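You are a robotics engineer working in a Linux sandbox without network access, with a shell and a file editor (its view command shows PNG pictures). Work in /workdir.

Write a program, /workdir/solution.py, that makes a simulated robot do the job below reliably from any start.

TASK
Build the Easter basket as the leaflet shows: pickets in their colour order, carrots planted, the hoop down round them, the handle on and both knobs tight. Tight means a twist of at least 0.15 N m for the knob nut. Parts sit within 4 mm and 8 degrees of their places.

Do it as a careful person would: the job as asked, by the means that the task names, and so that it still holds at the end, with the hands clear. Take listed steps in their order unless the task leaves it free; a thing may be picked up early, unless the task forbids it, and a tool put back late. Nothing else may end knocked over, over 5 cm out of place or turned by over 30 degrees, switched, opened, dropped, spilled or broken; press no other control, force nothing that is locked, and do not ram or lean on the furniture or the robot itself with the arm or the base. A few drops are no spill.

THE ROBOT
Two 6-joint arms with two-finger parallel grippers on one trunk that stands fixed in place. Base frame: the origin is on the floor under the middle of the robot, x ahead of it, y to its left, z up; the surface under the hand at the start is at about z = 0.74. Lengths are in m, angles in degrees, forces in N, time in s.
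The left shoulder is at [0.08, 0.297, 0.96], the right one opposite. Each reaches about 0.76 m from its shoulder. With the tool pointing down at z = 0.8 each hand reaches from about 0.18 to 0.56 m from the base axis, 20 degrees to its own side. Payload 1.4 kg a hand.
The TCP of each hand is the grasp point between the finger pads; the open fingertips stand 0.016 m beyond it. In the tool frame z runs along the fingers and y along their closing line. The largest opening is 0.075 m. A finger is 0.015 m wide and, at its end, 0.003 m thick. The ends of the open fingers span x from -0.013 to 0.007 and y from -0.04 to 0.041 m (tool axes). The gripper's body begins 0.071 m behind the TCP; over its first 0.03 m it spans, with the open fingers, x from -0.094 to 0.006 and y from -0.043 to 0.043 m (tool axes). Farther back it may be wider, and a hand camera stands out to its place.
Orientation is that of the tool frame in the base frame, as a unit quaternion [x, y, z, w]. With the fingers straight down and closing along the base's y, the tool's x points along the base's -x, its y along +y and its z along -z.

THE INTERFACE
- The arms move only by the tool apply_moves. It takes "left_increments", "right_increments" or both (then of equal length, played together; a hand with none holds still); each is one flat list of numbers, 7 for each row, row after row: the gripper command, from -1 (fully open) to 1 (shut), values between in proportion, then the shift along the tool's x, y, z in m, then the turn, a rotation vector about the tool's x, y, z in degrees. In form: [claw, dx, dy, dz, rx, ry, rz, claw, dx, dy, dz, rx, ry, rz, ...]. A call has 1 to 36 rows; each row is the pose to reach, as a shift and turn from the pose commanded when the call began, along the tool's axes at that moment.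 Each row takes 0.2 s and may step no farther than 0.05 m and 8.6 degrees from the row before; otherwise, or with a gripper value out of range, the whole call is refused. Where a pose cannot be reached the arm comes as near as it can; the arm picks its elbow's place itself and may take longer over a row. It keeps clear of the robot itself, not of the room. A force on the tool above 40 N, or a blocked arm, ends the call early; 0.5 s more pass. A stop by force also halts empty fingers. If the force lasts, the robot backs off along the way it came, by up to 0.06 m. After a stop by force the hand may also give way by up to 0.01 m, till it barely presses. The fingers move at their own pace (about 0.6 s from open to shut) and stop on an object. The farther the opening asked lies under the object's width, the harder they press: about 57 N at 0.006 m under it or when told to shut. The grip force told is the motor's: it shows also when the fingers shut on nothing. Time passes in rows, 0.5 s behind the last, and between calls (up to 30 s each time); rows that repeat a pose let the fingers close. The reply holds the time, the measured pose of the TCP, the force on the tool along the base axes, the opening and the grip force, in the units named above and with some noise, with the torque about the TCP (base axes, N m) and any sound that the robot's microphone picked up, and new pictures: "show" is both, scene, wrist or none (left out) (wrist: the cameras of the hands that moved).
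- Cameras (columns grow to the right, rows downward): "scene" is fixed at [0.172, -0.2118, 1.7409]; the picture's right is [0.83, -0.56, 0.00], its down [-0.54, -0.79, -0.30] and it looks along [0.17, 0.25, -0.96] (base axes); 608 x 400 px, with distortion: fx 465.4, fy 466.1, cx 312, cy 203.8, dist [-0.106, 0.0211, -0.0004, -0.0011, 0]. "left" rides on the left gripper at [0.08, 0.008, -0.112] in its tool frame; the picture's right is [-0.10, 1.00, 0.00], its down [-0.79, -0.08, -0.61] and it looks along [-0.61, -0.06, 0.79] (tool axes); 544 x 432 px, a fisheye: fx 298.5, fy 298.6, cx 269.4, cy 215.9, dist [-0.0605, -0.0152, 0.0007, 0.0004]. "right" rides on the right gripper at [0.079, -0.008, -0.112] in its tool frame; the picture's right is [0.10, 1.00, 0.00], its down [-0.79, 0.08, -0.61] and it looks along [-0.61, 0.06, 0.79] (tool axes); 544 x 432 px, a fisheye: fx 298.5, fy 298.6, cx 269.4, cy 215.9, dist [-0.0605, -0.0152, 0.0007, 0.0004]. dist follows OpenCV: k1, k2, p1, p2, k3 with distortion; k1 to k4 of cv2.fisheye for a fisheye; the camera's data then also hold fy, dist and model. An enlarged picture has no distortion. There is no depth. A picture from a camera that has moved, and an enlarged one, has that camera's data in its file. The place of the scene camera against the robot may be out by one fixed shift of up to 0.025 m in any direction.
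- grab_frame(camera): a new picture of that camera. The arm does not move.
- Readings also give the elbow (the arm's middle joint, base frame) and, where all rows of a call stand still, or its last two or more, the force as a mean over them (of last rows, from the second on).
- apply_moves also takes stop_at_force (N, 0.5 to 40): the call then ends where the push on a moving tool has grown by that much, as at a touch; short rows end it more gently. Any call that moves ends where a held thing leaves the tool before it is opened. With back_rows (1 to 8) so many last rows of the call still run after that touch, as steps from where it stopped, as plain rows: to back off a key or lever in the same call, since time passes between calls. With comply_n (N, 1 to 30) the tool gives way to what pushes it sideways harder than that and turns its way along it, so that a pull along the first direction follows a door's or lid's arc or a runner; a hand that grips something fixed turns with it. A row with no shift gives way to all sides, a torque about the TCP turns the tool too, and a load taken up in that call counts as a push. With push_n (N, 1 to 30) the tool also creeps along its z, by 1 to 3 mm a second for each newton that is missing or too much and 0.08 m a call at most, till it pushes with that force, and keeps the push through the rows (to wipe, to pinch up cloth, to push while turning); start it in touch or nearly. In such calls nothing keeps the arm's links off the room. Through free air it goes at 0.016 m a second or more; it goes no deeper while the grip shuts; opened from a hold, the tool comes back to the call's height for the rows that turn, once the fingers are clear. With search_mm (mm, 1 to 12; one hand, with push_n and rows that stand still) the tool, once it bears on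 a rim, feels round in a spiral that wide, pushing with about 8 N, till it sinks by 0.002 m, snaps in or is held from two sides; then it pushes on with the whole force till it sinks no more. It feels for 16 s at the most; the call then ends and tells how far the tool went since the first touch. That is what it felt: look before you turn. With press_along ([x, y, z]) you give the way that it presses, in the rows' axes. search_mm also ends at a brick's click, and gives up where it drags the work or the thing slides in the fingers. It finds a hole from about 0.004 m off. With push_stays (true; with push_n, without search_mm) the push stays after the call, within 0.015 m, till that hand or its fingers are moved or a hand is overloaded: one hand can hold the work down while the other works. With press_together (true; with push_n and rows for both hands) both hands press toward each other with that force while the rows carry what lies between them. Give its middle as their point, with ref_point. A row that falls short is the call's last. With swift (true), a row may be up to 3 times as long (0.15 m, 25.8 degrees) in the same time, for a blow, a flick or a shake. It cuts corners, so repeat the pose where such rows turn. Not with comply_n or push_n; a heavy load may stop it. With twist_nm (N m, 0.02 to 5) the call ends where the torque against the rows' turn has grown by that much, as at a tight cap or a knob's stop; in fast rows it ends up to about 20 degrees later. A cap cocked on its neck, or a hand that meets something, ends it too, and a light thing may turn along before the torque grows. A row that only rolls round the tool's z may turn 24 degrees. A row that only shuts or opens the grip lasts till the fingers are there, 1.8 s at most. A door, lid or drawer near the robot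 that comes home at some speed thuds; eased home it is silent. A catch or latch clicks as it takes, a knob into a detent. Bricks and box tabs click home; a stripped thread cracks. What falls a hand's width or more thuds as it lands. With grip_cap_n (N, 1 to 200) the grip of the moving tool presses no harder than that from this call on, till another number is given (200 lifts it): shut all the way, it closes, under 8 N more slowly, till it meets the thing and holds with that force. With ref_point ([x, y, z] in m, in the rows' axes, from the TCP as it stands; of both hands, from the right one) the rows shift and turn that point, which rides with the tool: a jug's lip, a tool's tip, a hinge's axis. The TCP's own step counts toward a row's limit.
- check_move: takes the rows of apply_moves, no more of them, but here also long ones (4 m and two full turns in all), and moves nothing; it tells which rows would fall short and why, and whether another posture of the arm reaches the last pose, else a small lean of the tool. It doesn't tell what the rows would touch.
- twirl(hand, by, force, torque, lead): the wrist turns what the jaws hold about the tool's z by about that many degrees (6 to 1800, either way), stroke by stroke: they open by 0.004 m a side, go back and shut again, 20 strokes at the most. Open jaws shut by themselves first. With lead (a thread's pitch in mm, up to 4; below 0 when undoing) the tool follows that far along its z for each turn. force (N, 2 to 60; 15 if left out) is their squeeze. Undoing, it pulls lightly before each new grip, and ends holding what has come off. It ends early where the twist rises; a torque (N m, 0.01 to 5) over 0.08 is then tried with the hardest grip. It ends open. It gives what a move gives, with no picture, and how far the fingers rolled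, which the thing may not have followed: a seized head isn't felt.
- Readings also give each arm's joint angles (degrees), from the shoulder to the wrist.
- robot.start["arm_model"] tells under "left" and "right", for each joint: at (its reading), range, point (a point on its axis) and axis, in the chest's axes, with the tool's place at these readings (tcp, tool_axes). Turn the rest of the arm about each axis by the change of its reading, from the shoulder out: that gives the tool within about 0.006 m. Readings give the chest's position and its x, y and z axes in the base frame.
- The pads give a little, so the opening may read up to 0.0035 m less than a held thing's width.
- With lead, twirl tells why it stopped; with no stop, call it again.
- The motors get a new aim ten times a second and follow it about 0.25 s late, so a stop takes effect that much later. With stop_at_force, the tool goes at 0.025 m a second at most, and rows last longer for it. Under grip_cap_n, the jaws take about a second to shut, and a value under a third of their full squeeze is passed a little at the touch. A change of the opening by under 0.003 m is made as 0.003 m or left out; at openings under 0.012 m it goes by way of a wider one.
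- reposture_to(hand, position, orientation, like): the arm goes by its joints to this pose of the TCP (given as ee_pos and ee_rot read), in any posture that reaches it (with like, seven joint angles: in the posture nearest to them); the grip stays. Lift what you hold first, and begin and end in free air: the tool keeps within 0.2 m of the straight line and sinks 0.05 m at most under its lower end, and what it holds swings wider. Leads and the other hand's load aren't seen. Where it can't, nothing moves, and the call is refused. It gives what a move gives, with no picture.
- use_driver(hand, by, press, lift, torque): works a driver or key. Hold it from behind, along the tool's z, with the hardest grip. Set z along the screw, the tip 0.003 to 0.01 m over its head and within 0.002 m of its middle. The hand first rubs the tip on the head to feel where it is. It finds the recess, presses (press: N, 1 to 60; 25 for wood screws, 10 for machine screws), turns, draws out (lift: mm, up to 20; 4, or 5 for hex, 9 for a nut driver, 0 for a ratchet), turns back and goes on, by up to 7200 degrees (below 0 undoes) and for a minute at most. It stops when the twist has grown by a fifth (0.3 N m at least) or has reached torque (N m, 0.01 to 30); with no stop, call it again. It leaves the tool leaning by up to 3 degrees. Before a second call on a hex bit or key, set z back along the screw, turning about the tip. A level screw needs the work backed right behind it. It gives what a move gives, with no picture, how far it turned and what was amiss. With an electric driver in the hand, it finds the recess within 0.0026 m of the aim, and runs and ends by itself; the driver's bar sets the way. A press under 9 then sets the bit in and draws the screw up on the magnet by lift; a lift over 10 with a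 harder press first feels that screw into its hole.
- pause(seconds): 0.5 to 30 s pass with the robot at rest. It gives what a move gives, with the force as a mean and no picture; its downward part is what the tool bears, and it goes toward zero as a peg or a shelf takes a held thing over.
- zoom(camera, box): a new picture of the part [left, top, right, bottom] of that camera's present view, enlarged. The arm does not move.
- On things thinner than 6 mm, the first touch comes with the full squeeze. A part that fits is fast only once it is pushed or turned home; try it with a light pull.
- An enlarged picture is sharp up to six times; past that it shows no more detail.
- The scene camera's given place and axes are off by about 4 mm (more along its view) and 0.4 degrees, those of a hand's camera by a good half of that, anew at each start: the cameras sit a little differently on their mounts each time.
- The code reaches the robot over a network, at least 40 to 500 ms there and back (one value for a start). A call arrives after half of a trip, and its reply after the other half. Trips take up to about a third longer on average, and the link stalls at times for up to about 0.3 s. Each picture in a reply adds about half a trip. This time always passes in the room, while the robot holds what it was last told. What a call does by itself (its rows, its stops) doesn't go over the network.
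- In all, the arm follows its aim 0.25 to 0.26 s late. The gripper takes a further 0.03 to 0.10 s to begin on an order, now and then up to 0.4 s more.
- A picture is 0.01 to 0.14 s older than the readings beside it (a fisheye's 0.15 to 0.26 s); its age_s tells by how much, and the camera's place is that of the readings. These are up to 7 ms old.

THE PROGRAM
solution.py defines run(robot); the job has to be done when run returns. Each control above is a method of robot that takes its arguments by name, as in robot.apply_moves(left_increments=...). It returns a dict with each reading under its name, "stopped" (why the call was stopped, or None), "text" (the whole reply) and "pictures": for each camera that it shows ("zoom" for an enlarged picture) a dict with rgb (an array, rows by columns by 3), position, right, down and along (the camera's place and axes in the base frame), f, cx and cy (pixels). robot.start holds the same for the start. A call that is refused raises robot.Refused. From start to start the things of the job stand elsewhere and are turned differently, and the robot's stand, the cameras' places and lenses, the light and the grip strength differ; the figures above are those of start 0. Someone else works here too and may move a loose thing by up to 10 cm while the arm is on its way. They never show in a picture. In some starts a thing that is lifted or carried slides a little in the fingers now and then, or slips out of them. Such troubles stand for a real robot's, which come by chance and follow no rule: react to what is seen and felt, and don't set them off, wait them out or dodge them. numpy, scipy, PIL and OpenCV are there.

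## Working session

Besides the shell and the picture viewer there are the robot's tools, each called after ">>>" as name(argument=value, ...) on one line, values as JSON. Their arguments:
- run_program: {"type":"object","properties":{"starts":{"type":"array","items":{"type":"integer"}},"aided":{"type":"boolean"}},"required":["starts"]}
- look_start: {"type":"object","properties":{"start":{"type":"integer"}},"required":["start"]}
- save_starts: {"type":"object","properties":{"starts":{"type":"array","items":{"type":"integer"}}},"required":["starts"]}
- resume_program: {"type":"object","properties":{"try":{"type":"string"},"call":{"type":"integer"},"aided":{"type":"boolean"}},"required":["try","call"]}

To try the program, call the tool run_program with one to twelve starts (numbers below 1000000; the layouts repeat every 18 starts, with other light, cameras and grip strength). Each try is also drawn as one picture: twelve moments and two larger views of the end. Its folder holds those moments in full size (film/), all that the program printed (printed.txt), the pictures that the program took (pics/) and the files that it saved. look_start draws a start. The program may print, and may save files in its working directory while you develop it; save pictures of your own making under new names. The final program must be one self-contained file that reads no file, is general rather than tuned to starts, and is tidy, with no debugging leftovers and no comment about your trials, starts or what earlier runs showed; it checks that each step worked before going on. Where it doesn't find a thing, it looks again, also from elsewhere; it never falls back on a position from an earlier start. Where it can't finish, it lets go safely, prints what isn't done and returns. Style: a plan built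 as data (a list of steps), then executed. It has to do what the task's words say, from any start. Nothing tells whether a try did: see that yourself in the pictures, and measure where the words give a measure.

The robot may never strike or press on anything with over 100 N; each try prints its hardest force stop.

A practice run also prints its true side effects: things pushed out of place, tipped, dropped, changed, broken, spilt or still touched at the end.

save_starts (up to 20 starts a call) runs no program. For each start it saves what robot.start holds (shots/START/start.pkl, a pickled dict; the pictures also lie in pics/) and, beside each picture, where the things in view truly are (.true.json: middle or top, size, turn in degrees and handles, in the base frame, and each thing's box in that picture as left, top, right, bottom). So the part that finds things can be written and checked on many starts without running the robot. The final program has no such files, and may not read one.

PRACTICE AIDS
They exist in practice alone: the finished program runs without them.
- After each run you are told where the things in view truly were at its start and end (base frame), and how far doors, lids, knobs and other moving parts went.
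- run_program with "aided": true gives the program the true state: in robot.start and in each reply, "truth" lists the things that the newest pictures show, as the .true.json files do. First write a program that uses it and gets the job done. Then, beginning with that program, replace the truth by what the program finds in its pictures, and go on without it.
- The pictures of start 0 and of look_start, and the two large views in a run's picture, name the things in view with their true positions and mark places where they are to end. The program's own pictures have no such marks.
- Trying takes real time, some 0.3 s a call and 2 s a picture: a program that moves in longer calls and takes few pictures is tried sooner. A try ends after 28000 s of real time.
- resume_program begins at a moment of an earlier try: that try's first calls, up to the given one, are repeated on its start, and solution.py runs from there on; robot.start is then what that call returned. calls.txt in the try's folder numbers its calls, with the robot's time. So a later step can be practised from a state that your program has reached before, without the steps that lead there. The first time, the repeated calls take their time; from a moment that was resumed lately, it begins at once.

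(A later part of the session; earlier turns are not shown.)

```bash
cd /workdir; cat src/e_belief.py src/f_hand.py
```

```text
# ---------------------------------------------------------------- what is believed

def doubt(millimetres, degrees):
    """The covariance of a nudge, from its spreads along and about the three axes."""
    return np.diag(np.r_[np.broadcast_to(millimetres, 3) * MM, np.broadcast_to(degrees, 3) * DEG] ** 2)


def seen_from(a):
    """Turns a nudge of a frame into the nudge of the frame that rides on it at a."""
    back, (x, y, z) = a[:3, :3].T, a[:3, 3]
    return np.block([[back, back @ np.array([[0, z, -y], [-z, 0, x], [y, -x, 0]])], [np.zeros((3, 3)), back]])


def doubt_at(a, millimetres, degrees):
    """The same doubt of a frame, for the frame that rides on it at a."""
    return seen_from(a) @ doubt(millimetres, degrees) @ seen_from(a).T


class Belief:
    """One Kalman filter over the errors of the arms, the cameras and all things."""

    def __init__(self):
        self.cover, self.members = np.zeros((0, 0)), []

    def enrol(self, member, cover):
        start = len(self.cover)
        self.cover = block_diag(self.cover, cover)
        self.members.append(member)
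        return slice(start, len(self.cover))

    def relation(self, a, b):
        """The pose of b in a (None: the room), and how it hangs on the errors."""
        if a is None:
            return b.pose(), b.slope()
        place = inverse(a.pose()) @ b.pose()
        return place, b.slope() - seen_from(place) @ a.slope()

    def expect(self, a, b):
        place, slope = self.relation(a, b)
        return place, slope @ self.cover @ slope.T

    def learn(self, a, b, place, information, pull=np.zeros(6)):
        """Take in that b is at `place` in a."""
        total = np.zeros(len(self.cover))
        for _ in range(3):
            now, slope = self.relation(a, b)
            shared = self.cover @ slope.T
            gain = shared @ np.linalg.inv(information @ slope @ shared + np.eye(6))
            step = gain @ (information @ (gap(now, place) + slope @ total) + pull) - total
            total += step
            for member in self.members:
                member.correct(step[member.block])
        self.cover = self.cover - gain @ information @ shared.T
        self.cover = (self.cover + self.cover.T) / 2


class Node:
    """A frame that is believed to be at `at` in its parent."""

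    def __init__(self, belief, at, cover, parent=None):
        self.belief, self.at, self.parent = belief, at, parent
        self.block = belief.enrol(self, cover)

    def pose(self):
        return self.parent.pose() @ self.at if self.parent else self.at

    def slope(self):
        slope = seen_from(self.at) @ self.parent.slope() if self.parent else np.zeros((6, len(self.belief.cover)))
        slope[:, self.block] += np.eye(6)
        return slope

    def correct(self, step):
        self.at = nudged(self.at, step)

    def loosen(self, cover):
        self.belief.cover[self.block, self.block] += cover

    def put(self, parent, at, cover):
        self.parent, self.at = parent, at
        self.belief.cover[self.block] = self.belief.cover[:, self.block] = 0
        self.loosen(cover)

    def pass_to(self, parent):
        """Ride on another parent from now on, without moving."""
        at, slope = self.belief.relation(parent, self)
        change = np.eye(len(self.belief.cover))
        change[self.block] = slope
        self.belief.cover = change @ self.belief.cover @ change.T
        self.parent, self.at = parent, at

    def rides_on(self, other):
        return self.parent is not None and (self.parent is other or self.parent.rides_on(other))


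class Thing(Node):
    def __init__(self, belief, kind):
        super().__init__(belief, np.eye(4), np.zeros((6, 6)))
        self.kind, self.name = kind, kind.name
        self.found, self.seat = False, None

    @property
    def shape(self):
        pinched = self.name == "carrot" and isinstance(self.parent, Arm)
        return carrot_shape(round(self.parent.width * 2) / 2) if pinched else self.kind.shape

    def put(self, parent, at, cover):
        super().put(parent, at, cover)
        self.seat = None

    def loosen(self, cover):
        free = np.r_[np.ones(5), not self.kind.round]
        super().loosen(cover * free * free[:, None])

    def middle(self):
        return carry(self.pose(), self.shape.middle)

    def corners(self):
        return carry(self.pose(), self.shape.corners)

    def depth(self):
        """How far (mm) it must be lifted to be out of its seat."""
        return max(self.seat.levels, default=0) - self.seat.miss(self).height if self.seat else 0.0

    def unrest(self):
        """How it may have moved unnoticed: in the fingers, in its seat, or on the table."""
        if isinstance(self.parent, Arm):
            return doubt_at(self.at, (4, 0.5, 4), (1.5, 7, 1.5))
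        if self.parent:
            return doubt((0.6, 0.6, 3), 3)
        return doubt_at(pose(self.at[:3, :3]), (6, 6, 0), (0, 0, 5))


class Arm:
    """Where the tool truly is, given the motors' readings: a model whose errors the pictures teach."""

    SPREADS = {"offset": np.array([1.5, 1.2, 1.5, 2.5, 2.5, 1.5]), "scale": np.full(6, 0.012),
               "sag": np.array([0, 0.1, 0.3, 0.5, 0.2, 0]), "backlash": np.full(6, 0.04),
               "footing": np.r_[np.array([6, 4, 3]) * MM, np.array([0.35, 0.35, 0]) * DEG],
               "lean": np.array([0.5, 1.2, 0.3, 0.4, 1.0, 0.2]) * DEG,
               "hand": np.r_[np.full(3, 0.5 * MM), np.array([0.2, 0.2, 0.8]) * DEG],
               "slack": np.r_[np.full(3, 0.45 * MM), np.full(3, 0.13 * DEG)]}
    BACKLASH = np.array([0.16, 0.08, 0.04, 0.03, 0.07, 0.04])
    MIDDLE = np.array([0, 30, 75, 60, 0, 0])
    WEIGHTS = ((1, (0, 0, 0.13), 14), (2, (0.12, 0, 0.05), 10), (3, (0, 0, -0.05), 4.5), (4, (0, 0, 0), 4), (5, (0, 0, -0.07), 7))

    def __init__(self, belief, name, q):
        self.belief, self.name, self.parent = belief, name, None
        self.q, self.play, self.load = q, np.zeros(6), (np.zeros(3), 0.0)
        self.spread = np.array(list(self.SPREADS.values()))
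        self.error = np.zeros(self.spread.size)
        self.block = belief.enrol(self, np.eye(self.spread.size))
        self._pose = self._slope = None

    def weight_on_joints(self, q):
        frames, torque = links(self.name, q), np.zeros(6)
        for link, point, weight in (*self.WEIGHTS, (6, *self.load)):
            place = carry(frames[link], point)
            for j in range(1, min(link, 4) + 1):
                lever, axis = place - frames[j][:3, 3], frames[j][:3, 0 if j == 4 else 1]
                torque[j] += weight * (lever[0] * axis[1] - lever[1] * axis[0])
        return torque

    def truly(self, q, play, error=None, load=None):
        error = self.error if error is None else error
        load = self.weight_on_joints(q) if load is None else load
        offset, scale, sag, backlash, footing, lean, hand, slack = error.reshape(-1, 6) * self.spread
        frames = links(self.name, q + offset + scale * (q - self.MIDDLE) + sag * load - (self.BACKLASH + backlash) * play)
        tool = frames[-1]
        tool[:3, :3] = turn(frames[0][:3, :3] @ lean[:3] + lean[3:]) @ tool[:3, :3]
        foot = shift(*SHOULDER_AT[self.name])
        return nudged(nudged(foot, footing) @ inverse(foot) @ tool, hand + slack)

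    def reading_for(self, target, play=np.zeros(6)):
        """The joint readings at which the tool is truly at the target."""
        told = target
        for _ in range(4):
            q = joints_for(self.name, told)
            told = tool_at(self.name, q) @ inverse(self.truly(q, play)) @ target
        return joints_for(self.name, told)

    def pose(self):
        if self._pose is None:
            self._pose = self.truly(self.q, self.play)
        return self._pose

    def slope(self):
        if self._slope is None:
            load = self.weight_on_joints(self.q)
            self._slope = np.array([gap(self.pose(), self.truly(self.q, self.play, self.error + step, load)) / 1e-3
                                    for step in np.eye(len(self.error)) * 1e-3]).T
        slope = np.zeros((6, len(self.belief.cover)))
        slope[:, self.block] = self._slope
        return slope

    def correct(self, step):
        self.error, self._pose = self.error + step, None

    def rides_on(self, other):
        return False

    def moved_to(self, q):
        change = q - self.q
        kept = np.exp(-np.linalg.norm(change) / 12 - min(np.linalg.norm(change), 0.5) / 10)
        slack = slice(self.block.stop - 6, self.block.stop)
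        self.belief.cover[slack] *= kept
        self.belief.cover[:, slack] *= kept
        self.belief.cover[slack, slack] += np.eye(6) * (1 - kept ** 2)
        self.error[-6:] *= kept
        self.q, self.play = q, np.clip(self.play + change / 0.15, -1, 1)
        self._pose = self._slope = None


# ---------------------------------------------------------------- moving

class Trouble(Exception):
    """A step did not go as meant; it may be tried again."""


class Stopped(Trouble):
    """The robot ended a move early."""


def told_pose(reply, hand):
    return pose(Rotation.from_quat(reply[hand + "_ee_rot"]).as_matrix(), reply[hand + "_ee_pos"])


class Hand(Arm):
    """An arm with its gripper, led so that the friction of its joints is made up for."""

    FRICTION = np.array([0.27, 0.75, 0.45, 0.55, 0.48, 0.4])
    STIFFNESS = np.array([80, 80, 80, 10, 10, 10]) * DEG

    def __init__(self, cell, name, reply):
        super().__init__(cell.belief, name, joints_for(name, told_pose(reply, name)))
        self.cell, self.aim, self.opening = cell, told_pose(reply, name), 75.0
        self.lead = np.array([-self.FRICTION, self.FRICTION]) + (0, -0.05, -0.15, 0, 0, 0)
        self.side = 1 if name == "left" else -1
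        self.grasp = None
        self.read(reply)

    def read(self, reply):
        self.moved_to(joints_for(self.name, told_pose(reply, self.name)))
        self.width, self.squeeze = reply[self.name + "_width"] / MM, reply[self.name + "_grip_force"]
        self.force, self.moment = np.array(reply[self.name + "_force"]), np.array(reply[self.name + "_moment"])

    def held(self):
        return next((t for t in self.cell.things if t.parent is self), None)

    def holds(self, grasp):
        return grasp.holding[0] < self.width < grasp.holding[1] and self.squeeze > 4

    def body(self, opening=None):
        parts = [(hand_shape(round(self.width if opening is None else opening)), np.eye(4))]
        return Body(parts + [(t.shape, inverse(self.pose()) @ t.pose()) for t in self.cell.things if t.rides_on(self)])

    def skin(self):
        """Points on the hand and round the forearm."""
        elbow, wrist = (frame[:3, 3] for frame in links(self.name, self.q)[2:4])
        forearm = np.linspace(elbow, wrist, 8)[:, None] + block((-1, 1), (-1, 1), (-1, 1)) * 25 * MM
        return np.vstack([carry(self.pose(), hand_shape(round(self.width)).skin), *forearm])

    def slack(self, tools):
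        """Degrees left to the nearest joint limit at these true poses."""
        offset, footing = self.error.reshape(-1, 6)[[0, 4]] * self.spread[[0, 4]]
        return slack_of(joints_for(self.name, shift(*-footing[:3]) @ tools) - offset)

    def room(self, body, tool, cloud, enough=30 * MM, floor=TABLE):
        """How far the hand at that pose, and the end of its forearm, stay from the cloud and the table."""
        frames = links(self.name, joints_for(self.name, tool))
        forearm = np.linspace(frames[3][:3, 3], frames[2][:3, 3], 6)[:3]
        near = cloud[cloud[:, 2] > forearm[:, 2].min() - 40 * MM - enough]
        apart = np.linalg.norm(near[:, None] - forearm, axis=-1).min(initial=1.0)
        return min(body.clearance(tool, cloud, enough, floor), apart - 40 * MM)

    def burden(self):
        """Where in tool axes the weight of what is held acts, and that weight."""
        solids = [(solid.weight, carry(inverse(self.pose()) @ t.pose(), solid.middle))
                  for t in self.cell.things if t.rides_on(self) for solid in t.shape.solids]
        total = sum(weight for weight, _ in solids)
        return sum((weight / total * at for weight, at in solids), np.zeros(3)), total

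    def aims(self, path, push):
        """The commands that bring the joints through these readings, and the way each joint goes last."""
        self.load = middle, weight = self.burden()
        rest, way, aims = self.q.copy(), np.zeros(6), []
        for q in path:
            moves = abs(q - rest) > 0.025
            way, rest = np.where(moves, np.sign(q - rest), way), np.where(moves, q, rest)
            load = np.r_[np.add(push, (0, 0, weight)), np.cross(tool_at(self.name, q)[:3, :3] @ middle, (0, 0, weight))]
            strain = levers(self.name, q) @ load / self.STIFFNESS
            aims.append(tool_at(self.name, rest + strain + self.lead.mean(0) + way * (self.lead[1] - self.lead[0]) / 2))
        return aims, way

    def send(self, aims, opening=None, **options):
        """Command these poses, one row each."""
        todo, self.opening = list(aims), self.opening if opening is None else opening
        longest = np.array([0.048, 8.3 * DEG]) * (3 if options.get("swift") else 1)
        while todo:
            rows, last = [], np.zeros(6)
            while todo and len(rows) < 36 * 7 and np.linalg.norm(last[3:]) < 179 * DEG - longest[1]:
                step = gap(self.aim, todo[0])
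                size = max(*np.linalg.norm((step - last).reshape(2, 3), axis=1) / longest, 1)
                last = last + (step - last) / size
                todo = todo if size > 1 else todo[1:]
                rows += [1 - self.opening / 37.5, *last[:3], *last[3:] / DEG]
            reply = self.cell.call("apply_moves", **{self.name + "_increments": [float(v) for v in rows]}, **options)
            self.aim = nudged(self.aim, last)
            behind = np.linalg.norm(gap(self.aim, tool_at(self.name, self.q)).reshape(2, 3), axis=1)
            if reply["stopped"] or "short" in reply["text"] or (behind > (70 * MM, 15 * DEG)).any():
                self.aim = tool_at(self.name, self.q)
                if "commanded pose is now" not in reply["text"]:
                    self.begin_anew()
                raise Stopped(f"the {self.name} arm stopped: {reply['stopped'] or 'it fell short'}")

    def begin_anew(self):
        """Make the present pose the commanded one."""
        turned = Rotation.from_matrix(self.aim[:3, :3]).as_quat()
        self.cell.call("reposture_to", hand=self.name, position=self.aim[:3, 3].tolist(), orientation=turned.tolist())

    def follow(self, path, opening=None, free=False, push=(0, 0, 0), **options):
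        """Go through these joint readings, pushing with a force; in free air, learn from what is missing at the end."""
        if slack_of(np.array(path)).min() < min(-2, slack_of(self.q) - 0.5):
            raise Trouble("out of reach")
        (aims, way), moved = self.aims(path, push), abs(path[-1] - self.q) > 0.5
        self.send(aims, opening, **options)
        if abs(path[-1] - self.q).max() > 8:
            self.ease()
            raise Stopped(f"the {self.name} arm is held back")
        if free:
            self.lead += np.clip(path[-1] - self.q, -0.4, 0.4) * moved * np.where([way < 0, way > 0], 0.3, 0.1)

    def line(self, target, stride):
        """Joint readings along a straight line to a true pose, that far apart."""
        start = self.pose()
        step = gap(start, target)
        n = int(max(np.linalg.norm(step[:3]), np.linalg.norm(step[3:]) * 0.15) / stride) + 1
        play = np.clip(self.play + (self.reading_for(target, self.play) - self.q) / 0.15, -1, 1)
        return [self.reading_for(blend(start, target, k / n), play) for k in range(1, n + 1)]

    def sweep(self, tools, **options):
        """Go through these true poses, one to a row."""
        path, play = [self.q], self.play
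        for tool in tools:
            play = np.clip(play + (self.reading_for(tool, play) - path[-1]) / 0.15, -1, 1)
            path.append(self.reading_for(tool, play))
        self.follow(path[1:], **options)

    def glide(self, target, stride=6 * MM, free=False, **options):
        self.follow(self.line(target, stride), free=free, **options)

    def grip(self, opening, **options):
        self.send([self.aim], opening, **options)

    def ease(self):
        """Stop pressing on whatever is touched."""
        self.follow([self.q])

    def raised(self, tool, height):
        """That much higher, with the fingers swung outward or inward as far as the reach asks."""
        out = unit((tool[:3, 3] - SHOULDER_AT[self.name]) * (1, 1, 0))
        tools = np.array([pose(turn(np.cross(out, (0, 0, a * DEG))) @ tool[:3, :3], tool[:3, 3] + (0, 0, height))
                          for a in sorted(range(-30, 70, 2), key=abs)])
        slack = self.slack(tools)
        return tools[np.argmax(slack >= min(3, slack.max()))]

    def detours(self, target):
        """Lists of poses by which the hand might get to the target, the plainest first."""
        start, rng = self.pose(), np.random.default_rng(0)
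        ends = sorted((start[2, 3], target[2, 3]))
        yield [target]
        for top in (ends[0] + 0.03, ends[0] + 0.06, *(ends[1] + np.array([0.02, 0.04, 0.07, 0.1, 0.13, 0.16, 0.2]))):
            up, down = ([self.raised(end, h) for h in np.linspace(0, top - end[2, 3], int((top - end[2, 3]) / 0.03) + 2)[1:]]
                        if top > end[2, 3] else [] for end in (start, target))
            yield up + down[::-1] + [target]
        for _ in range(150):
            up, down = ([self.raised(shift(*aside * part) @ end, rise * part) for part in (0.3, 1)]
                        for end, aside, rise in zip((start, target), rng.normal(size=(2, 2)) * 0.04, rng.uniform(0.03, 0.2, 2)))
            yield up + down[::-1] + [target]

    def route(self, target, opening=None):
        """Joint readings, one to a row, of a way to the target that keeps clear of everything."""
        body, cloud = self.body(max(self.width, opening or 0)), self.cell.cloud(self)
        ends = [(end[:3, 3], self.room(body, end, cloud)) for end in (self.pose(), target)]
        swing = max(0.12, np.linalg.norm(body.corners[body.corners[:, 2] > -0.05], axis=1).max())

        def rows(vias):
            path, here = [], self.q
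            for via in vias:
                there, part = self.reading_for(via), 0.0
                if slack_of(there) < -1.5:
                    return None
                sweep = np.linalg.norm(gap(tool_at(self.name, here), tool_at(self.name, there)).reshape(2, 3), axis=1) @ (1, swing)
                while part < 1:
                    tool = self.truly(here + (there - here) * part, self.play)
                    room = self.room(body, tool, cloud, 50 * MM)
                    if room < min(14 * MM, *(min(0.7 * c, c) - MM + 0.15 * np.linalg.norm(tool[:3, 3] - p) for p, c in ends)):
                        return None
                    part = min(1, part + min(max(0.8 * room, 6 * MM) / (sweep + 1e-6), 7 / (abs(there - here).max() + 1e-6)))
                    path.append(here + (there - here) * part)
                here = there
            return path

        path = next(filter(None, map(rows, self.detours(target))), None)
        if path is None:
            raise Trouble("no free way")
        return path

    def travel(self, target, opening=None):
        path = self.route(target, opening)
        self.follow(path + path[-1:], opening, free=True)

    def park(self):
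        rest = shift(0.25, 0.45 * self.side, 1.0) @ grasp_frame(30 * self.side)
        if np.linalg.norm(gap(self.pose(), rest)[:3]) > 0.05:
            self.travel(rest)
```

```bash
cd /workdir; cat src/g_cell.py src/h_plan.py
```

```text
# ---------------------------------------------------------------- looking

class Cell:
    """The robot, its cameras and the things before it."""

    def __init__(self, robot):
        self.robot, self.belief, self.things, self.kinds = robot, Belief(), [], kinds()
        self.hands = {name: Hand(self, name, robot.start) for name in HANDS}
        self.lenses = {name: Lens(picture) for name, picture in robot.start["pictures"].items()}
        self.balance = {name: table_tone(picture) for name, picture in robot.start["pictures"].items()}
        self.mounts = {name: inverse(told_pose(robot.start, name)) @ self.lenses[name].told for name in HANDS}
        self.cameras = {name: Node(self.belief, self.mounts[name], doubt(2.2, 0.25), self.hands[name]) for name in HANDS}
        self.cameras["scene"] = Node(self.belief, self.lenses["scene"].told, doubt(15, 0.5))
        self.trunk, self.backdrop = self.add("trunk"), self.add("backdrop")
        self.trunk.found, self.ground = True, np.zeros((0, 2))

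    def add(self, kind):
        self.things.append(Thing(self.belief, self.kinds[kind]))
        return self.things[-1]

    def call(self, method, **arguments):
        try:
            reply = getattr(self.robot, method)(**arguments)
        except self.robot.Refused as refusal:
            raise Trouble(f"{method} was refused: {refusal}") from None
        for name, hand in self.hands.items():
            if name + "_force" in reply:
                hand.read(reply)
        return reply

    def cloud(self, hand, without=None):
        """Surface points of all that stands in this hand's way, less a thing and what rides on it."""
        parts = [carry(t.pose(), t.shape.skin) for t in self.things
                 if t.found and not t.rides_on(hand) and t is not without and not t.rides_on(without)]
        return np.vstack(parts + [other.skin() for other in self.hands.values() if other is not hand])

    def note_ground(self, *things):
        """Where a part of the kit has stood is free table; the leaflet stands behind all of that."""
        self.ground = np.vstack([self.ground] + [t.corners()[:, :2] for t in things])
        self.backdrop.at, self.backdrop.found = shift(self.ground[:, 0].max() + 18 * MM, 0, TABLE), True

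    def view(self, camera, points=None):
        """A new picture, enlarged on these points of the room if any are given."""
        if points is None:
            picture = self.call("grab_frame", camera=camera)["pictures"][camera]
        else:
            lens = self.lenses[camera]
            pixels = lens.project(carry(inverse(self.cameras[camera].pose()), points))
            half = np.clip(np.ptp(pixels, axis=0).max() / 2 + 10, 46, 150)
            middle = np.clip((pixels.min(0) + pixels.max(0)) / 2, half, lens.size - half)
            picture = self.call("zoom", camera=camera, box=[int(v) for v in (*middle - half, *middle + half)])["pictures"]["zoom"]
        view = View(camera, picture, self.balance[camera])
        if camera in self.hands:
            self.hands[camera].moved_to(joints_for(camera, view.told @ inverse(self.mounts[camera])))
        return view

    def screens(self, camera, node):
        """The things that may hide a node from a camera at that pose."""
        return [(t.shape, inverse(node.pose() if t.rides_on(node) else camera) @ t.pose(), t.rides_on(node))
                for t in self.things if (t.found or t.rides_on(node)) and t not in (node, self.backdrop)]

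    def fit(self, view, node, shape, spread):
        camera = self.cameras[view.camera].pose()
        hands = [(hand_shape(round(h.width)), inverse(camera) @ h.pose(), False) for h in self.hands.values() if h is not node]
        return track(view, shape, inverse(camera) @ node.pose(), spread + doubt(0.15, 0.1), self.screens(camera, node) + hands)

    def accept(self, view, node, fit):
        soften = np.linalg.inv(np.eye(6) + fit.information @ doubt(0.08, 0.06))
        self.belief.learn(self.cameras[view.camera], node, fit.place, soften @ fit.information, soften @ fit.pull)

    def measure(self, view, thing):
        """Learn a thing's pose from a view. False if it is not about where it is believed, None if it is out of sight."""
        expected, spread = self.belief.expect(self.cameras[view.camera], thing)
        fit = self.fit(view, thing, thing.shape, spread)
        if fit.count < (15 if fit.seen > 0.1 else 40) or np.trace(spread[:3, :3]) > (thing.shape.size / 2) ** 2:
            return None
        if fit.share < 0.85:
            wider = self.fit(view, thing, thing.shape, spread + thing.unrest())
            fit = wider if wider.share > fit.share + 0.06 and wider.count > 0.6 * fit.count else fit
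        if fit.fair < 0.7:
            return False
        if fit.share < 0.45:
            return None
        if fit.surprise(expected, spread + doubt(0.15, 0.1), thing.unrest()) > 14:
            thing.loosen(thing.unrest())
        self.accept(view, thing, fit)
        return True

    def measure_fingers(self, view):
        hand = self.hands[view.camera]
        fit = self.fit(view, hand, hand_shape(round(hand.width)), self.belief.expect(self.cameras[view.camera], hand)[1])
        if fit.share > 0.7:
            self.accept(view, hand, fit)

    def overlaps(self, thing):
        """Whether the thing is believed to be where another one is."""
        body = Body([(thing.shape, np.eye(4))])
        others = [carry(t.pose(), t.shape.skin) for t in self.things
                  if t.found and t not in (thing, self.backdrop, self.trunk, thing.parent) and not t.rides_on(thing)]
        twins = [t for t in self.things if t.found and t is not thing and t.kind is thing.kind]
        return (any(np.linalg.norm(t.middle() - thing.middle()) < 12 * MM for t in twins)
                or bool(others) and body.clearance(thing.pose(), np.vstack(others), floor=0) < -6 * MM)

    def spot(self, view, thing, allowed, rests):
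        """Look for a thing all over a view."""
        camera, best, before = self.cameras[view.camera], (0.74, None, None), thing.pose()
        for guess in likely_poses(view, camera.pose(), thing.kind, rests, allowed):
            guess = max(guess @ thing.kind.variants, key=lambda turned: (turned * before)[:3, :3].sum())
            thing.put(None, guess, np.zeros((6, 6)))
            fit = self.fit(view, thing, thing.shape, doubt_at(pose(guess[:3, :3]), (4, 4, 6), (1.5, 1.5, 4)))
            merit = fit.share * min(1, 0.5 + fit.seen)
            if fit.count >= 25 and merit > best[0] and not self.overlaps(thing):
                best = merit, guess, fit
        _, guess, fit = best
        if fit is not None:
            thing.put(None, guess, doubt_at(pose(guess[:3, :3]), (60, 60, 0.2), (0.05, 0.05, 30)))
            thing.found = fit.surprise(*self.belief.expect(camera, thing), doubt(100, 30)) < 30
        if thing.found:
            self.accept(view, thing, fit)
        else:
            thing.put(None, before, np.zeros((6, 6)))
        return thing.found


# ---------------------------------------------------------------- choosing hands, grasps and stops on the way

Miss = collections.namedtuple("Miss", "x y height lean turn")


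class Seat:
    """A pose in a host (None: the room) to which a thing is lowered.

    `levels` are the heights above it (mm) at which the thing passes an edge, `release` the one at which it is let go,
    `marks` the points of the thing that must meet their holes or posts, `watched` whether the other hand looks on,
    and `spin` the degrees by which the thing is then turned clockwise.
    """

    def __init__(self, host, at, levels=(), release=0.0, marks=((0, 0, 0),), watched=False, spin=0, kind=None):
        self.host, self.at, self.levels, self.release = host, at, levels, release
        self.marks, self.watched, self.spin, self.kind = np.array(marks, float), watched, spin, kind
        self.hover = max(levels, default=0) + 16

    def pose(self):
        return self.host.pose() @ self.at if self.host else self.at

    def miss(self, thing):
        """How far the thing is off, in mm and degrees."""
        off = inverse(self.pose()) @ thing.pose()
        turned = wrapped(yaw_of(off), 360 / len(thing.kind.variants)) * (not thing.kind.round)
        return Miss(*off[:3, 3] / MM, lean_of(off), turned)

    def has(self, thing):
        miss = self.miss(thing)
        return thing.seat is self and np.linalg.norm(miss[:3]) < 3.5 and np.hypot(miss.lean, miss.turn) < 7.5

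    def next_aim(self, blocked):
        """The offset (x, y, turn) at which the thing will likeliest go in, given those at which it did not."""
        def near(a, b):
            d = (a[:, None] - b)[..., None]
            x, y, _ = self.marks.T * DEG
            return np.hypot(d[..., 0, :] - d[..., 2, :] * y, d[..., 1, :] + d[..., 2, :] * x).max(-1) < 0.6

        if not blocked:
            return np.zeros(3)
        offsets = np.random.default_rng(0).normal(size=(900, 3)) * (1, 1, 0.4 * (len(self.marks) > 1))
        offsets *= 0.6 + 0.04 * len(blocked)
        return offsets[np.argmax(near(offsets, offsets) @ 0.25 ** near(offsets, np.array(blocked)).sum(1))]


HAND_CORNERS = np.array([(x, y * s, z, 1000) for s in (-1, 1) for x, y, z in (
    (6, 16, 16), (-3, 16, 16), (-21, 18, -4), (-96, 43, -47), (6, 43, -60), (104, 24, -114), (-82, 27, -205))]).T * MM


def reach_costs(hand, seats, grasps, variants, margin=2.5):
    """How ill each grasp suits the arm at each seat, in each of the thing's equal turns; infinite if not at all."""
    poses = np.array([at_mm(z=seat.release) @ seat.pose() for seat in seats])
    tools = poses[:, None, None] @ (variants @ np.array([g.at for g in grasps])[:, None])
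    above = np.array([at_mm(z=seat.hover - seat.release) for seat in seats])[:, None, None] @ tools
    behind = tools @ np.array([at_mm(z=-g.approach) for g in grasps])[:, None]
    slack = np.min([hand.slack(t) for t in (tools, above, behind)], 0)
    cost = np.array([g.cost for g in grasps])[:, None] + 2.5 * np.exp(-np.maximum(slack, 0) / 6)
    cost = np.where((slack > margin) & ((tools[..., 2, :] @ HAND_CORNERS).min(-1) > TABLE - 0.5 * MM), cost, np.inf)
    for k, seat in enumerate(seats):
        if seat.spin:
            cost[k] = np.max([np.roll(cost[k], n, -1) for n in range(seat.spin * len(variants) // 360 + 1)], 0)
    return cost


def crowding(cell, hand, thing, seat, grasp, variant, cloud):
    """How ill a grasp suits the surroundings of a seat: how near it comes to them, and how much they hide."""
    place = at_mm(z=seat.release) @ seat.pose()
    riders = [carry(place @ inverse(thing.pose()) @ t.pose(), t.shape.skin) for t in cell.things if t.rides_on(thing)]
    cloud, body, tool = np.vstack([cloud, *riders]), open_hand(round(grasp.open)), place @ variant @ grasp.at
    room = hand.room(open_hand(round(grasp.width)), tool, cloud, 10 * MM, floor=0)
    for near in (tool, tool @ at_mm(z=-grasp.approach / 2), tool @ at_mm(z=-grasp.approach),
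                 *(at_mm(z=h) @ tool for h in np.arange(seat.hover - seat.release, 0, -20)),
                 *(place @ about("z", -a) @ variant @ grasp.at for a in range(seat.spin, 0, -15))):
        room = min(room, hand.room(body, near, cloud, 10 * MM, floor=0))
        if room < 1.5 * MM:
            return np.inf
    camera = at_mm(z=8) @ tool @ cell.mounts[hand.name]
    screens = [screen for screen in cell.screens(camera, thing) if not screen[2]]
    outline = Outline(cell.lenses[hand.name], thing.shape, inverse(camera) @ at_mm(z=8) @ place, screens, 1)
    return 4 * (1 - room / (10 * MM)) ** 2 + 6 * max(0.85 - outline.count / max(outline.whole, 1), 0)


@functools.lru_cache(maxsize=None)
def open_hand(opening):
    return Body([(hand_shape(opening), np.eye(4))])


def plan_moves(cell, thing, goal, stops):
    """The cheapest way to get a thing to its goal: its cost, and (seat, hand, grasp, variant) for each take and put."""
    hands, grasps, variants = list(cell.hands.values()), list(thing.kind.grasps), thing.kind.variants
    seats = [Seat(None, thing.pose(), [thing.depth()]), goal, *stops]
    costs = np.stack([reach_costs(hand, seats, grasps, variants) for hand in hands], 1)
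    if thing.parent in hands:
        grasps.append(copy.copy(thing.parent.grasp))
        grasps[-1].at, grasps[-1].cost = inverse(thing.at), 0.0
        held = [reach_costs(hand, seats, grasps[-1:], variants, 0 if hand is thing.parent else np.inf) for hand in hands]
        costs = np.concatenate([costs, np.stack(held, 1)], 2)
        costs[0] = np.inf
        costs[0, hands.index(thing.parent), -1, 0] = 0
    costs[1] += np.array([3.0 * g.rough for g in grasps])[:, None]
    checked, clouds = costs == 0, [cell.cloud(hand, thing) for hand in hands]
    for _ in range(600):
        best = costs.min(-1).reshape(len(seats), -1)
        to_go = np.where(np.arange(len(seats)) == 1, 0, np.inf)
        for _ in range(4):
            holding = (best + to_go[:, None]).min(0)
            to_go[2:] = (best[2:] + holding).min(1) + 7
        total, here, moves = (best[0] + holding).min(), 0, []
        if not np.isfinite(total):
            break
        while here != 1 and len(moves) < 10:
            way = (best[here] + holding).argmin()
            there = (best[:, way] + to_go).argmin()
            moves += [(s, *divmod(way, len(grasps))) for s in (here, there)]
            here = there
        moves = [(*move, costs[move].argmin()) for move in moves]
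        if all(checked[move] for move in moves):
            return total, [(seats[s], hands[h], grasps[g], variants[v]) for s, h, g, v in moves]
        for s, h, g, v in {move for move in moves if not checked[move]}:
            costs[s, h, g, v] += crowding(cell, hands[h], thing, seats[s], grasps[g], variants[v], clouds[h]) - 0.2
            checked[s, h, g, v] = True
    return np.inf, []


def plan_strokes(cell, nut, goal):
    """The best way to screw a nut down: the hand, the grasp, the variant to begin in, and the degrees of a stroke."""
    hands, grasps, variants, best = list(cell.hands.values()), nut.kind.grasps, nut.kind.variants, (np.inf, None)
    clouds = [cell.cloud(hand, nut) for hand in hands]
    for spin in (165, 135, 105, 75, 45):
        seat = Seat(goal.host, goal.at, spin=spin)
        costs = np.array([reach_costs(hand, [seat], grasps, variants)[0] for hand in hands]) + 700 / spin
        for h, g, v in zip(*np.unravel_index(np.argsort(costs, None)[:80], costs.shape)):
            if costs[h, g, v] < best[0]:
                cost = costs[h, g, v] + crowding(cell, hands[h], nut, seat, grasps[g], variants[v], clouds[h])
                best = min(best, (cost, (hands[h], grasps[g], variants[v], spin)), key=lambda option: option[0])
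    if best[1] is None:
        raise Trouble("no way to turn the knob nut")
    return best[1]


def table_room(cell, without=(), taken=()):
    """For each cell of AREA, how far it is from the things, from outlines that are taken, and from unknown table."""
    def filled(points):
        image = np.zeros(AREA.shape[:2], np.uint8)
        return cv2.fillConvexPoly(image, cv2.convexHull(np.stack(cell_of(points)[::-1], -1).astype(np.int32)), 1)

    free = cv2.dilate(filled(cell.ground), np.ones((9, 9), np.uint8))
    standing = [t for t in cell.things if t.found and t.kind.paint not in ("trunk", "leaflet") and t.parent is None]
    for points in [t.corners() for t in standing if t not in without] + list(taken):
        free[filled(points) > 0] = 0
    return cv2.distanceTransform(free, cv2.DIST_L2, 5) * GRID


def resting_places(room, kind, rest, stride, turns):
    """Poses all over the table in which a thing could rest, and the room that each leaves round it."""
    footprint = np.unique(np.rint(carry(rest, kind.shape.skin)[:, :2] / (2 * GRID)), axis=0) * 2 * GRID
    spots = AREA[::stride, ::stride][room[::stride, ::stride] > 0]
    poses = [lying(x, y, yaw) @ rest for yaw in turns for x, y in spots]
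    left = [room[cell_of(spots[:, None] + footprint @ about("z", yaw)[:2, :2].T)].min(1) for yaw in turns]
    return np.array(poses), np.concatenate(left)
```

```bash
cd /workdir; cat src/i_job.py src/j_hands.py
```

```text
# ---------------------------------------------------------------- the work

class Lost(Trouble):
    """A thing is not where it was believed to be."""

    def __init__(self, thing):
        super().__init__(f"the {thing.name} is not where it was")
        thing.found = False


SEATED = doubt((0.4, 0.4, 0.4), (1.5, 1.5, 1.0))
LOOKOUTS = ((0.30, 0.23, 0, -5), (0.30, 0.04, -15, -5), (0.42, 0.12, -10, 12))
SPARE_LOOKOUTS = ((0.36, 0.30, -60, 10), (0.34, -0.02, 30, 10), (0.45, 0.2, -90, 20), (0.27, 0.12, -70, 0))
KIT_AREA = (abs(AREA - (0.42, -0.04)) < (0.29, 0.42)).all(-1)


class Finder:
    """Finds the things of the kit, at first and whenever one has got away."""

    def __init__(self, robot):
        self.cell = cell = Cell(robot)
        self.hands = list(cell.hands.values())
        self.loose = [cell.add(kind) for kind in ("base", "picket rack", "carrot rack", "hoop", "handle", "knob nut", "knob nut")]
        self.base, self.picket_rack, self.carrot_rack = self.loose[:3]
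        self.pickets = [cell.add(colour + " picket") for colour in COLOURS * 2]
        self.carrots = [cell.add("carrot") for _ in RACK_HOLES]
        self.rack_slots = [Seat(self.picket_rack, at, [12.7]) for at in RACK_SLOTS]
        self.rack_holes = [Seat(self.carrot_rack, at, [12.7]) for at in RACK_HOLES]
        self.goals = []
        for thing, seat in zip(self.pickets + self.carrots, self.rack_slots + self.rack_holes):
            self.settle(thing, seat)

    @staticmethod
    def settle(thing, seat, offset=np.eye(4)):
        thing.put(seat.host, seat.at @ offset, SEATED)
        thing.seat = seat

    def rise(self, hand):
        """Straight up, till the hand and what it holds are above the whole kit."""
        low = carry(hand.pose(), hand.body().corners)[:, 2].min()
        for height in np.diff(np.linspace(0, max(TABLE + 0.2 - low, 0), 3)):
            if height > 5 * MM:
                hand.glide(hand.raised(hand.pose(), height), 12 * MM)

    def scene_views(self, middles, size):
        for hand in self.hands:
            self.rise(hand)
            hand.park()
        for middle in middles:
            yield self.cell.view("scene", np.r_[middle[:2], TABLE] + ring(size / 2, 0))

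    def lookout_views(self, lookouts, hands):
        for hand in hands:
            for x, y, yaw, tilt in lookouts:
                tool = shift(x, y * hand.side, 0.97) @ grasp_frame(yaw * hand.side, tilt)
                try:
                    hand.travel(hand.raised(tool, 0.07 * bool(hand.held())), None if hand.held() else 75)
                except Trouble:
                    continue
                yield self.wide_view(hand)
            hand.park()

    def wide_view(self, hand):
        view = self.cell.view(hand.name)
        if not hand.held():
            self.cell.measure_fingers(view)
        return view

    def colours_in(self, view):
        """How much of each colour a view shows at the top of each picket in the rack."""
        back = inverse(self.cell.cameras[view.camera].pose())
        tops = np.array([carry(back @ seat.pose(), block((-6, 0, 6), (0,), (68, 74, 80)) * MM) for seat in self.rack_slots])
        return np.array([(sampled(view.painted(c), view.project(tops)) * view.shows(tops)).mean(1) for c in COLOURS * 2])

    def survey(self):
        """Find everything, and let both arms learn their errors from it."""
        cell, colours = self.cell, np.zeros((8, 8))
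        views = itertools.chain(self.scene_views([(0.42, y) for y in (0.15, -0.03, -0.21)], 0.5),
                                self.lookout_views(LOOKOUTS, self.hands[::-1]), [None],
                                self.lookout_views(SPARE_LOOKOUTS, self.hands))
        for view in views:
            order = linear_sum_assignment(-colours)[1]
            if view is None and all(t.found for t in self.loose) and colours[range(8), order].min() > 0.7:
                break
            for thing in sorted(self.loose, key=lambda t: not t.found) if view else ():
                if thing.found:
                    cell.measure(view, thing)
                elif cell.spot(view, thing, KIT_AREA, thing.kind.rests[:1]):
                    for rider in cell.things:
                        rider.found |= rider.rides_on(thing)
            if view and self.picket_rack.found:
                colours += self.colours_in(view)
        for hand in self.hands:
            hand.park()
        missing = [t.name for t in self.loose if not t.found]
        if missing:
            raise Trouble("not found: " + ", ".join(missing))
        for picket, slot in zip(self.pickets, order):
            self.settle(picket, self.rack_slots[slot])
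        cell.note_ground(*self.loose)

    def free_seats(self, thing):
        """The empty slots or holes that the thing would go into."""
        family = next((group for group in (self.pickets, self.carrots) if thing in group), [thing])
        seats = self.rack_slots if thing in self.pickets else self.rack_holes if thing in self.carrots else []
        seats = seats + [goal for goal in self.goals if goal.kind in [t.kind for t in family]]
        return [seat for seat in seats if not any(t.seat is seat for t in self.cell.things if t is not thing)]

    def near_views(self, point):
        for hand in self.hands:
            if np.linalg.norm((hand.pose()[:3, 3] - point)[:2]) < 0.25:
                self.rise(hand)
                yield self.wide_view(hand)

    def in_a_seat(self, view, thing):
        before = thing.pose()
        for seat in self.free_seats(thing):
            self.settle(thing, seat)
            if seat.host.found and self.cell.measure(view, thing):
                thing.found = True
                return True
        thing.put(None, before, np.zeros((6, 6)))
        return False

    def locate(self, thing):
        """Find a thing again that is not where it was."""
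        cell, last = self.cell, thing.middle()
        thing.put(None, thing.pose(), np.zeros((6, 6)))
        allowed = np.linalg.norm(AREA - last[:2], axis=-1) < 0.3
        hands = sorted(self.hands, key=lambda hand: -hand.side * last[1])
        for view in itertools.chain(self.near_views(last), self.scene_views([last], 0.36),
                                    self.lookout_views(LOOKOUTS + SPARE_LOOKOUTS, hands)):
            self.measure_all(view)
            if cell.spot(view, thing, allowed, thing.kind.rests) or self.in_a_seat(view, thing):
                if thing in self.loose:
                    cell.note_ground(thing)
                return
        raise Trouble(f"the {thing.name} is nowhere to be seen")

    def measure_all(self, view, first=()):
        """Measure these things and then all that stand on the table; returns what came of the first."""
        seen = [self.cell.measure(view, thing) for thing in first]
        for thing in self.loose:
            if thing.found and thing.parent is None and thing not in first:
                self.cell.measure(view, thing)
        return seen

    def call_witness(self, worker, marks, keep_out=np.zeros((0, 3))):
        """Bring the idle hand to where its camera sees the marks from another side; None if there is no such place."""
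        hand = next(other for other in self.hands if other is not worker)
        middle, cloud, options = marks.mean(0), np.vstack([self.cell.cloud(hand), keep_out]), []
        things = cKDTree(self.cell.cloud(worker))
        first = unit((middle - self.cell.cameras[worker.name].pose()[:3, 3]) * (1, 1, 0))
        for yaw, dip, distance in itertools.product(range(0, 360, 15), (15, 25, 35, 45), (0.25, 0.3, 0.35, 0.42)):
            sight = (about("z", yaw) @ about("y", dip))[:3, 0]
            eye, frame = middle - distance * sight, grasp_frame(yaw, 68 - dip)
            tool = shift(*eye) @ frame @ shift(*-self.cell.mounts[hand.name][:3, 3])
            options.append((abs(sight @ first) + dip / 80 + 2 * distance, eye, tool))
        slack = hand.slack(np.array([tool for _, _, tool in options]))
        for _, eye, tool in sorted(itertools.compress(options, slack > 4), key=lambda option: option[0]):
            rays = np.linspace(marks + (eye - marks) * 0.12, middle + (eye - middle) * 0.5, 30).reshape(-1, 3)
            if (hand.room(open_hand(75), tool, cloud, 50 * MM) > 45 * MM and things.query(rays)[0].min() > 12 * MM
                    and worker.room(open_hand(round(worker.width)), worker.pose(), rays) > 5 * MM):
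                with contextlib.suppress(Trouble):
                    hand.travel(tool, 75)
                    return hand
        return None

    def look(self, hand, *things, marks=None):
        """Measure things with a hand's camera, enlarged on the marks if there are any. Raises if one is gone."""
        things, seen = [thing for thing in things if thing], [None]
        if marks is not None:
            view = self.cell.view(hand.name, marks)
            seen = [self.cell.measure(view, thing) for thing in things]
        if marks is None or False in seen:
            seen = self.measure_all(self.wide_view(hand), things)
        if False in seen:
            raise Lost(things[seen.index(False)])
        return all(seen)


PRESS = 10.0
TIGHT_TWIST, JOINT_DRAG, TWIST_PER_DEGREE = 0.15, 0.1, 0.01
TIGHT_READING = 1.5 * TIGHT_TWIST + JOINT_DRAG


class Handler(Finder):
    """Takes things and puts them into their seats."""

    def approach(self, hand, thing, grasp, variant):
        """Bring the open fingers round a thing, looking on the way."""
        def tool(back):
            return thing.pose() @ variant @ grasp.at @ at_mm(z=-back)

        for other in self.hands:
            if other is not hand:
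                other.park()
        hand.travel(tool(grasp.approach), grasp.open)
        self.look(hand, thing.parent, thing)
        if np.linalg.norm(gap(tool(0), hand.pose())[:2]) > 3 * MM:
            hand.glide(tool(grasp.approach), free=True)
            self.look(hand, thing.parent, thing)
        hand.glide(tool(18), 4 * MM, free=True)
        self.look_closely(hand, thing.parent, thing)
        hand.glide(tool(0), 4 * MM)

    def look_closely(self, hand, host, thing):
        self.look(hand, host, thing, marks=thing.corners() if thing.shape.size < 0.12 else None)

    def pinch(self, hand, thing, grasp, variant):
        self.look_closely(hand, thing.parent, thing)
        tool = thing.pose() @ variant @ grasp.at
        if np.linalg.norm(gap(tool, hand.pose())[:3] * (1, 1, 0.6)) > 1.2 * MM:
            hand.glide(tool, 2 * MM)
        hand.grip(grasp.shut)
        if not hand.holds(grasp):
            raise Trouble(f"the fingers missed the {thing.name}")

    def take(self, hand, thing, grasp, variant):
        try:
            self.approach(hand, thing, grasp, variant)
            self.pinch(hand, thing, grasp, variant)
        except Trouble:
            grasp.cost += 0.7 * thing.found
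            self.withdraw(hand, grasp)
            raise
        self.hold(hand, thing, grasp, variant)

    def hold(self, hand, thing, grasp, variant):
        """The fingers have closed and centred the thing between them; lift it clear."""
        depth, host = thing.depth(), thing.parent
        off = gap(variant @ grasp.at, inverse(thing.pose()) @ hand.pose()) * (1, 0, 1, 0, 1, 0) * (not grasp.rough)
        at = inverse(nudged(grasp.at if thing.kind.round else variant @ grasp.at, off))
        thing.put(hand, at, doubt_at(at, (1, 0.2, 1), (4, 3, 2) if grasp.rough else (0.3, 1.5, 0.4)))
        hand.grasp = grasp
        if host:
            self.jostle(host)
        hand.glide(at_mm(z=depth + 14) @ hand.pose(), 3 * MM)
        self.look_closely(hand, host, thing)

    def feel_for(self, hand, thing):
        """A thing is still in the fingers, but not as it was: measure it there anew."""
        self.rise(hand)
        view, before = self.wide_view(hand), thing.at
        for wider in (4, 16):
            thing.put(hand, before, thing.unrest() * wider + doubt(1, 2))
            if self.cell.measure(view, thing):
                break
        else:
            thing.put(hand, before, thing.unrest())
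        thing.found = True

    @staticmethod
    def jostle(thing, millimetres=0.7):
        """A touch may have shifted what the thing stands on."""
        while thing.parent:
            thing = thing.parent
        thing.loosen(doubt_at(pose(thing.at[:3, :3]), (millimetres, millimetres, 0), (0, 0, 0.6 * millimetres)))

    def let_go(self, hand, grasp):
        """Open, and draw the fingers back the way they came."""
        hand.ease()
        hand.grip(grasp.open)
        hand.glide(hand.raised(hand.pose() @ at_mm(z=-grasp.approach), 0), 5 * MM)

    def withdraw(self, hand, grasp):
        """Let go, if the fingers are round anything at all."""
        if hand.room(hand.body(), hand.pose(), self.cell.cloud(hand)) < 12 * MM or hand.opening < grasp.open:
            self.let_go(hand, grasp)

    def lower(self, hand, thing, seat, variant):
        """Bring a held thing over its seat and down past every edge on the way."""
        def tool(height, aim=(0, 0, 0)):
            return at_mm(z=height) @ seat.pose() @ at_mm(*aim[:2]) @ about("z", aim[2]) @ variant @ inverse(thing.at)

        def marks(level):
            around = block((-25, 25), (-25, 25), (-12 - 70 * seat.watched, 25))
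            return carry(at_mm(z=level) @ seat.pose(), (seat.marks[:, None] + around).reshape(-1, 3) * MM)

        def watch(level):
            for onlooker in filter(None, (witness, hand)):
                self.look(onlooker, seat.host, thing, marks=marks(level))

        def other_hand():
            skin = hand_shape(round(hand.width)).skin
            keep_out = [carry(tool(0) if not seat.spin else spun(tool(0), seat.pose()[:3, 3], a), skin) for a in range(0, seat.spin + 1, 30)]
            return self.call_witness(hand, carry(at_mm(z=seat.levels[-1]) @ seat.pose(), seat.marks * MM), np.vstack(keep_out))

        hand.travel(tool(seat.hover))
        self.look(hand, seat.host, thing)
        witness = other_hand() if seat.watched else None
        for level in seat.levels:
            blocked, drift = [], np.zeros(3)
            while len(blocked) < 21:
                aim, anew = seat.next_aim(blocked), len(blocked) % 3 == 0 or len(blocked) == 1
                hand.glide(tool(level + (13 if anew else 8), aim - drift), 3 * MM)
                if len(blocked) == 3 and not seat.watched:
                    witness = other_hand()
                if anew:
                    watch(level)
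                hand.glide(tool(level - 8, aim - drift), 4 * MM)
                self.jostle(seat.host)
                if seat.spin:
                    watch(level)
                miss = seat.miss(thing)
                if miss.height < max(level - 3.5, seat.release + 1.5):
                    break
                blocked.append(np.array([miss.x, miss.y, miss.turn]))
                drift += np.clip(blocked[-1] - aim, -1, 1) * (0.4, 0.4, 0.4 * (len(seat.marks) > 1))
                thing.loosen(thing.unrest() / 100)
            else:
                hand.glide(tool(seat.hover), 3 * MM)
                raise Trouble(f"the {thing.name} does not go down")
        if not seat.spin:
            hand.glide(tool(seat.release - 3 * (seat.release == 0)), 2 * MM)
        if seat.miss(thing).height > seat.release + 4:
            hand.glide(tool(seat.hover), 3 * MM)
            raise Trouble(f"the {thing.name} stops short of its seat")

    def place(self, hand, thing, seat, variant):
        self.lower(hand, thing, seat, variant)
        if seat.host:
            self.settle(thing, seat, variant)
        else:
            miss = seat.at @ variant @ inverse(thing.pose())
            at = spun(seat.at @ variant, seat.at[:3, 3], yaw_of(miss))
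            at[:2, 3] = thing.pose()[:2, 3]
            thing.put(None, at, doubt_at(pose(at[:3, :3]), (5, 5, 0.2), (0.05, 0.05, 3)))
        self.let_go(hand, hand.grasp)
        self.look(hand, seat.host, thing)

    def screw_on(self, hand, nut, seat, variant):
        """Set a nut on its stud and give it a first turn."""
        self.lower(hand, nut, seat, variant)
        self.settle(nut, seat, at_mm(z=seat.release))
        try:
            self.stroke(hand, nut, seat.spin)
        finally:
            self.let_go(hand, hand.grasp)

    def stroke(self, hand, nut, degrees):
        """Turn a gripped nut, pressing down so that the basket stays put. Returns the turn made and the twist felt."""
        start, done, twist = hand.pose(), 0.0, 0.0
        axis = carry(start, carry(inverse(start), nut.middle()) * (1, 0, 1))
        while done < degrees and twist < TIGHT_READING:
            free = (nut.seat.miss(nut).height - 1.5) / PITCH * 360
            step = min(degrees - done, max(free, np.clip((TIGHT_READING + 0.03 - twist) / TWIST_PER_DEGREE, 5, 24)))
            angles = np.r_[np.linspace(done, done + step, int(step / 7) + 2)[1:], [done + step] * 2]
            hand.sweep([spun(start, axis, a) for a in angles], push=(0, 0, -PRESS))
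            done, twist = done + step, hand.moment[2]
            nut.at = nut.at @ at_mm(z=-step / 360 * PITCH)
        nut.loosen(doubt((0, 0, 0.15), 0))
        self.jostle(nut, 2.5)
        return done, twist

    def tighten(self, nut, seat):
        """Screw a nut down stroke by stroke, till it resists with the twist that is asked for."""
        hand, grasp, variant, spin = plan_strokes(self.cell, nut, seat)
        try:
            self.approach(hand, nut, grasp, variant)
            for _ in range(int(9 * 360 / spin)):
                self.pinch(hand, nut, grasp, variant)
                done, twist = self.stroke(hand, nut, spin)
                if twist >= TIGHT_READING:
                    return
                hand.ease()
                hand.grip(grasp.open)
                self.look_closely(hand, seat.host, nut)
                hand.sweep([nut.pose() @ about("z", -a) @ variant @ grasp.at for a in np.r_[np.arange(done - 15, 0, -15), 0, 0]], swift=True)
            raise Trouble("the knob nut does not get tight")
        finally:
            self.withdraw(hand, grasp)

    def stops(self, thing, goal):
        """Where the thing might be put down on its way, to be taken anew."""
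        seats = [seat for seat in self.free_seats(thing) if seat is not goal and seat is not thing.seat]
        room, rng = table_room(self.cell, [thing]), np.random.default_rng(0)
        for rest in thing.kind.rests[thing in self.pickets + self.carrots:]:
            poses, left = resting_places(room, thing.kind, rest, 5, range(0, 360, 30))
            seats += [Seat(None, at) for at in rng.permutation(poses[left > 18 * MM])[:60]]
        return seats

    def spare_place(self, thing):
        """The nearest place at which a held thing can be put down."""
        for seat in sorted(self.stops(thing, None), key=lambda seat: np.linalg.norm(seat.pose()[:3, 3] - thing.middle())):
            if plan_moves(self.cell, thing, seat, [])[1]:
                return seat
        raise Trouble(f"no room for the {thing.name}")

    def moves_for(self, thing, goal):
        cost, moves = plan_moves(self.cell, thing, goal, [])
        if cost < 10 + 6 * (thing.parent in self.hands) or moves and thing is self.base:
            return cost, moves
        return plan_moves(self.cell, thing, goal, self.stops(thing, goal))

    def bring(self, thing, goal, finish):
        """Take the thing and carry it to its goal, by way of stops if need be; `finish` puts it there."""
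        for _ in range(8):
            moves = self.moves_for(thing, goal)[1]
            if not moves:
                raise Trouble(f"no way to bring the {thing.name}")
            seat, hand, grasp, variant = moves[thing.parent in self.hands]
            if thing.parent is not hand:
                self.take(hand, thing, grasp, variant)
            elif seat is goal:
                return finish(hand, thing, seat, variant)
            else:
                self.place(hand, thing, seat, variant)
        raise Trouble(f"the {thing.name} does not get to its place")
```

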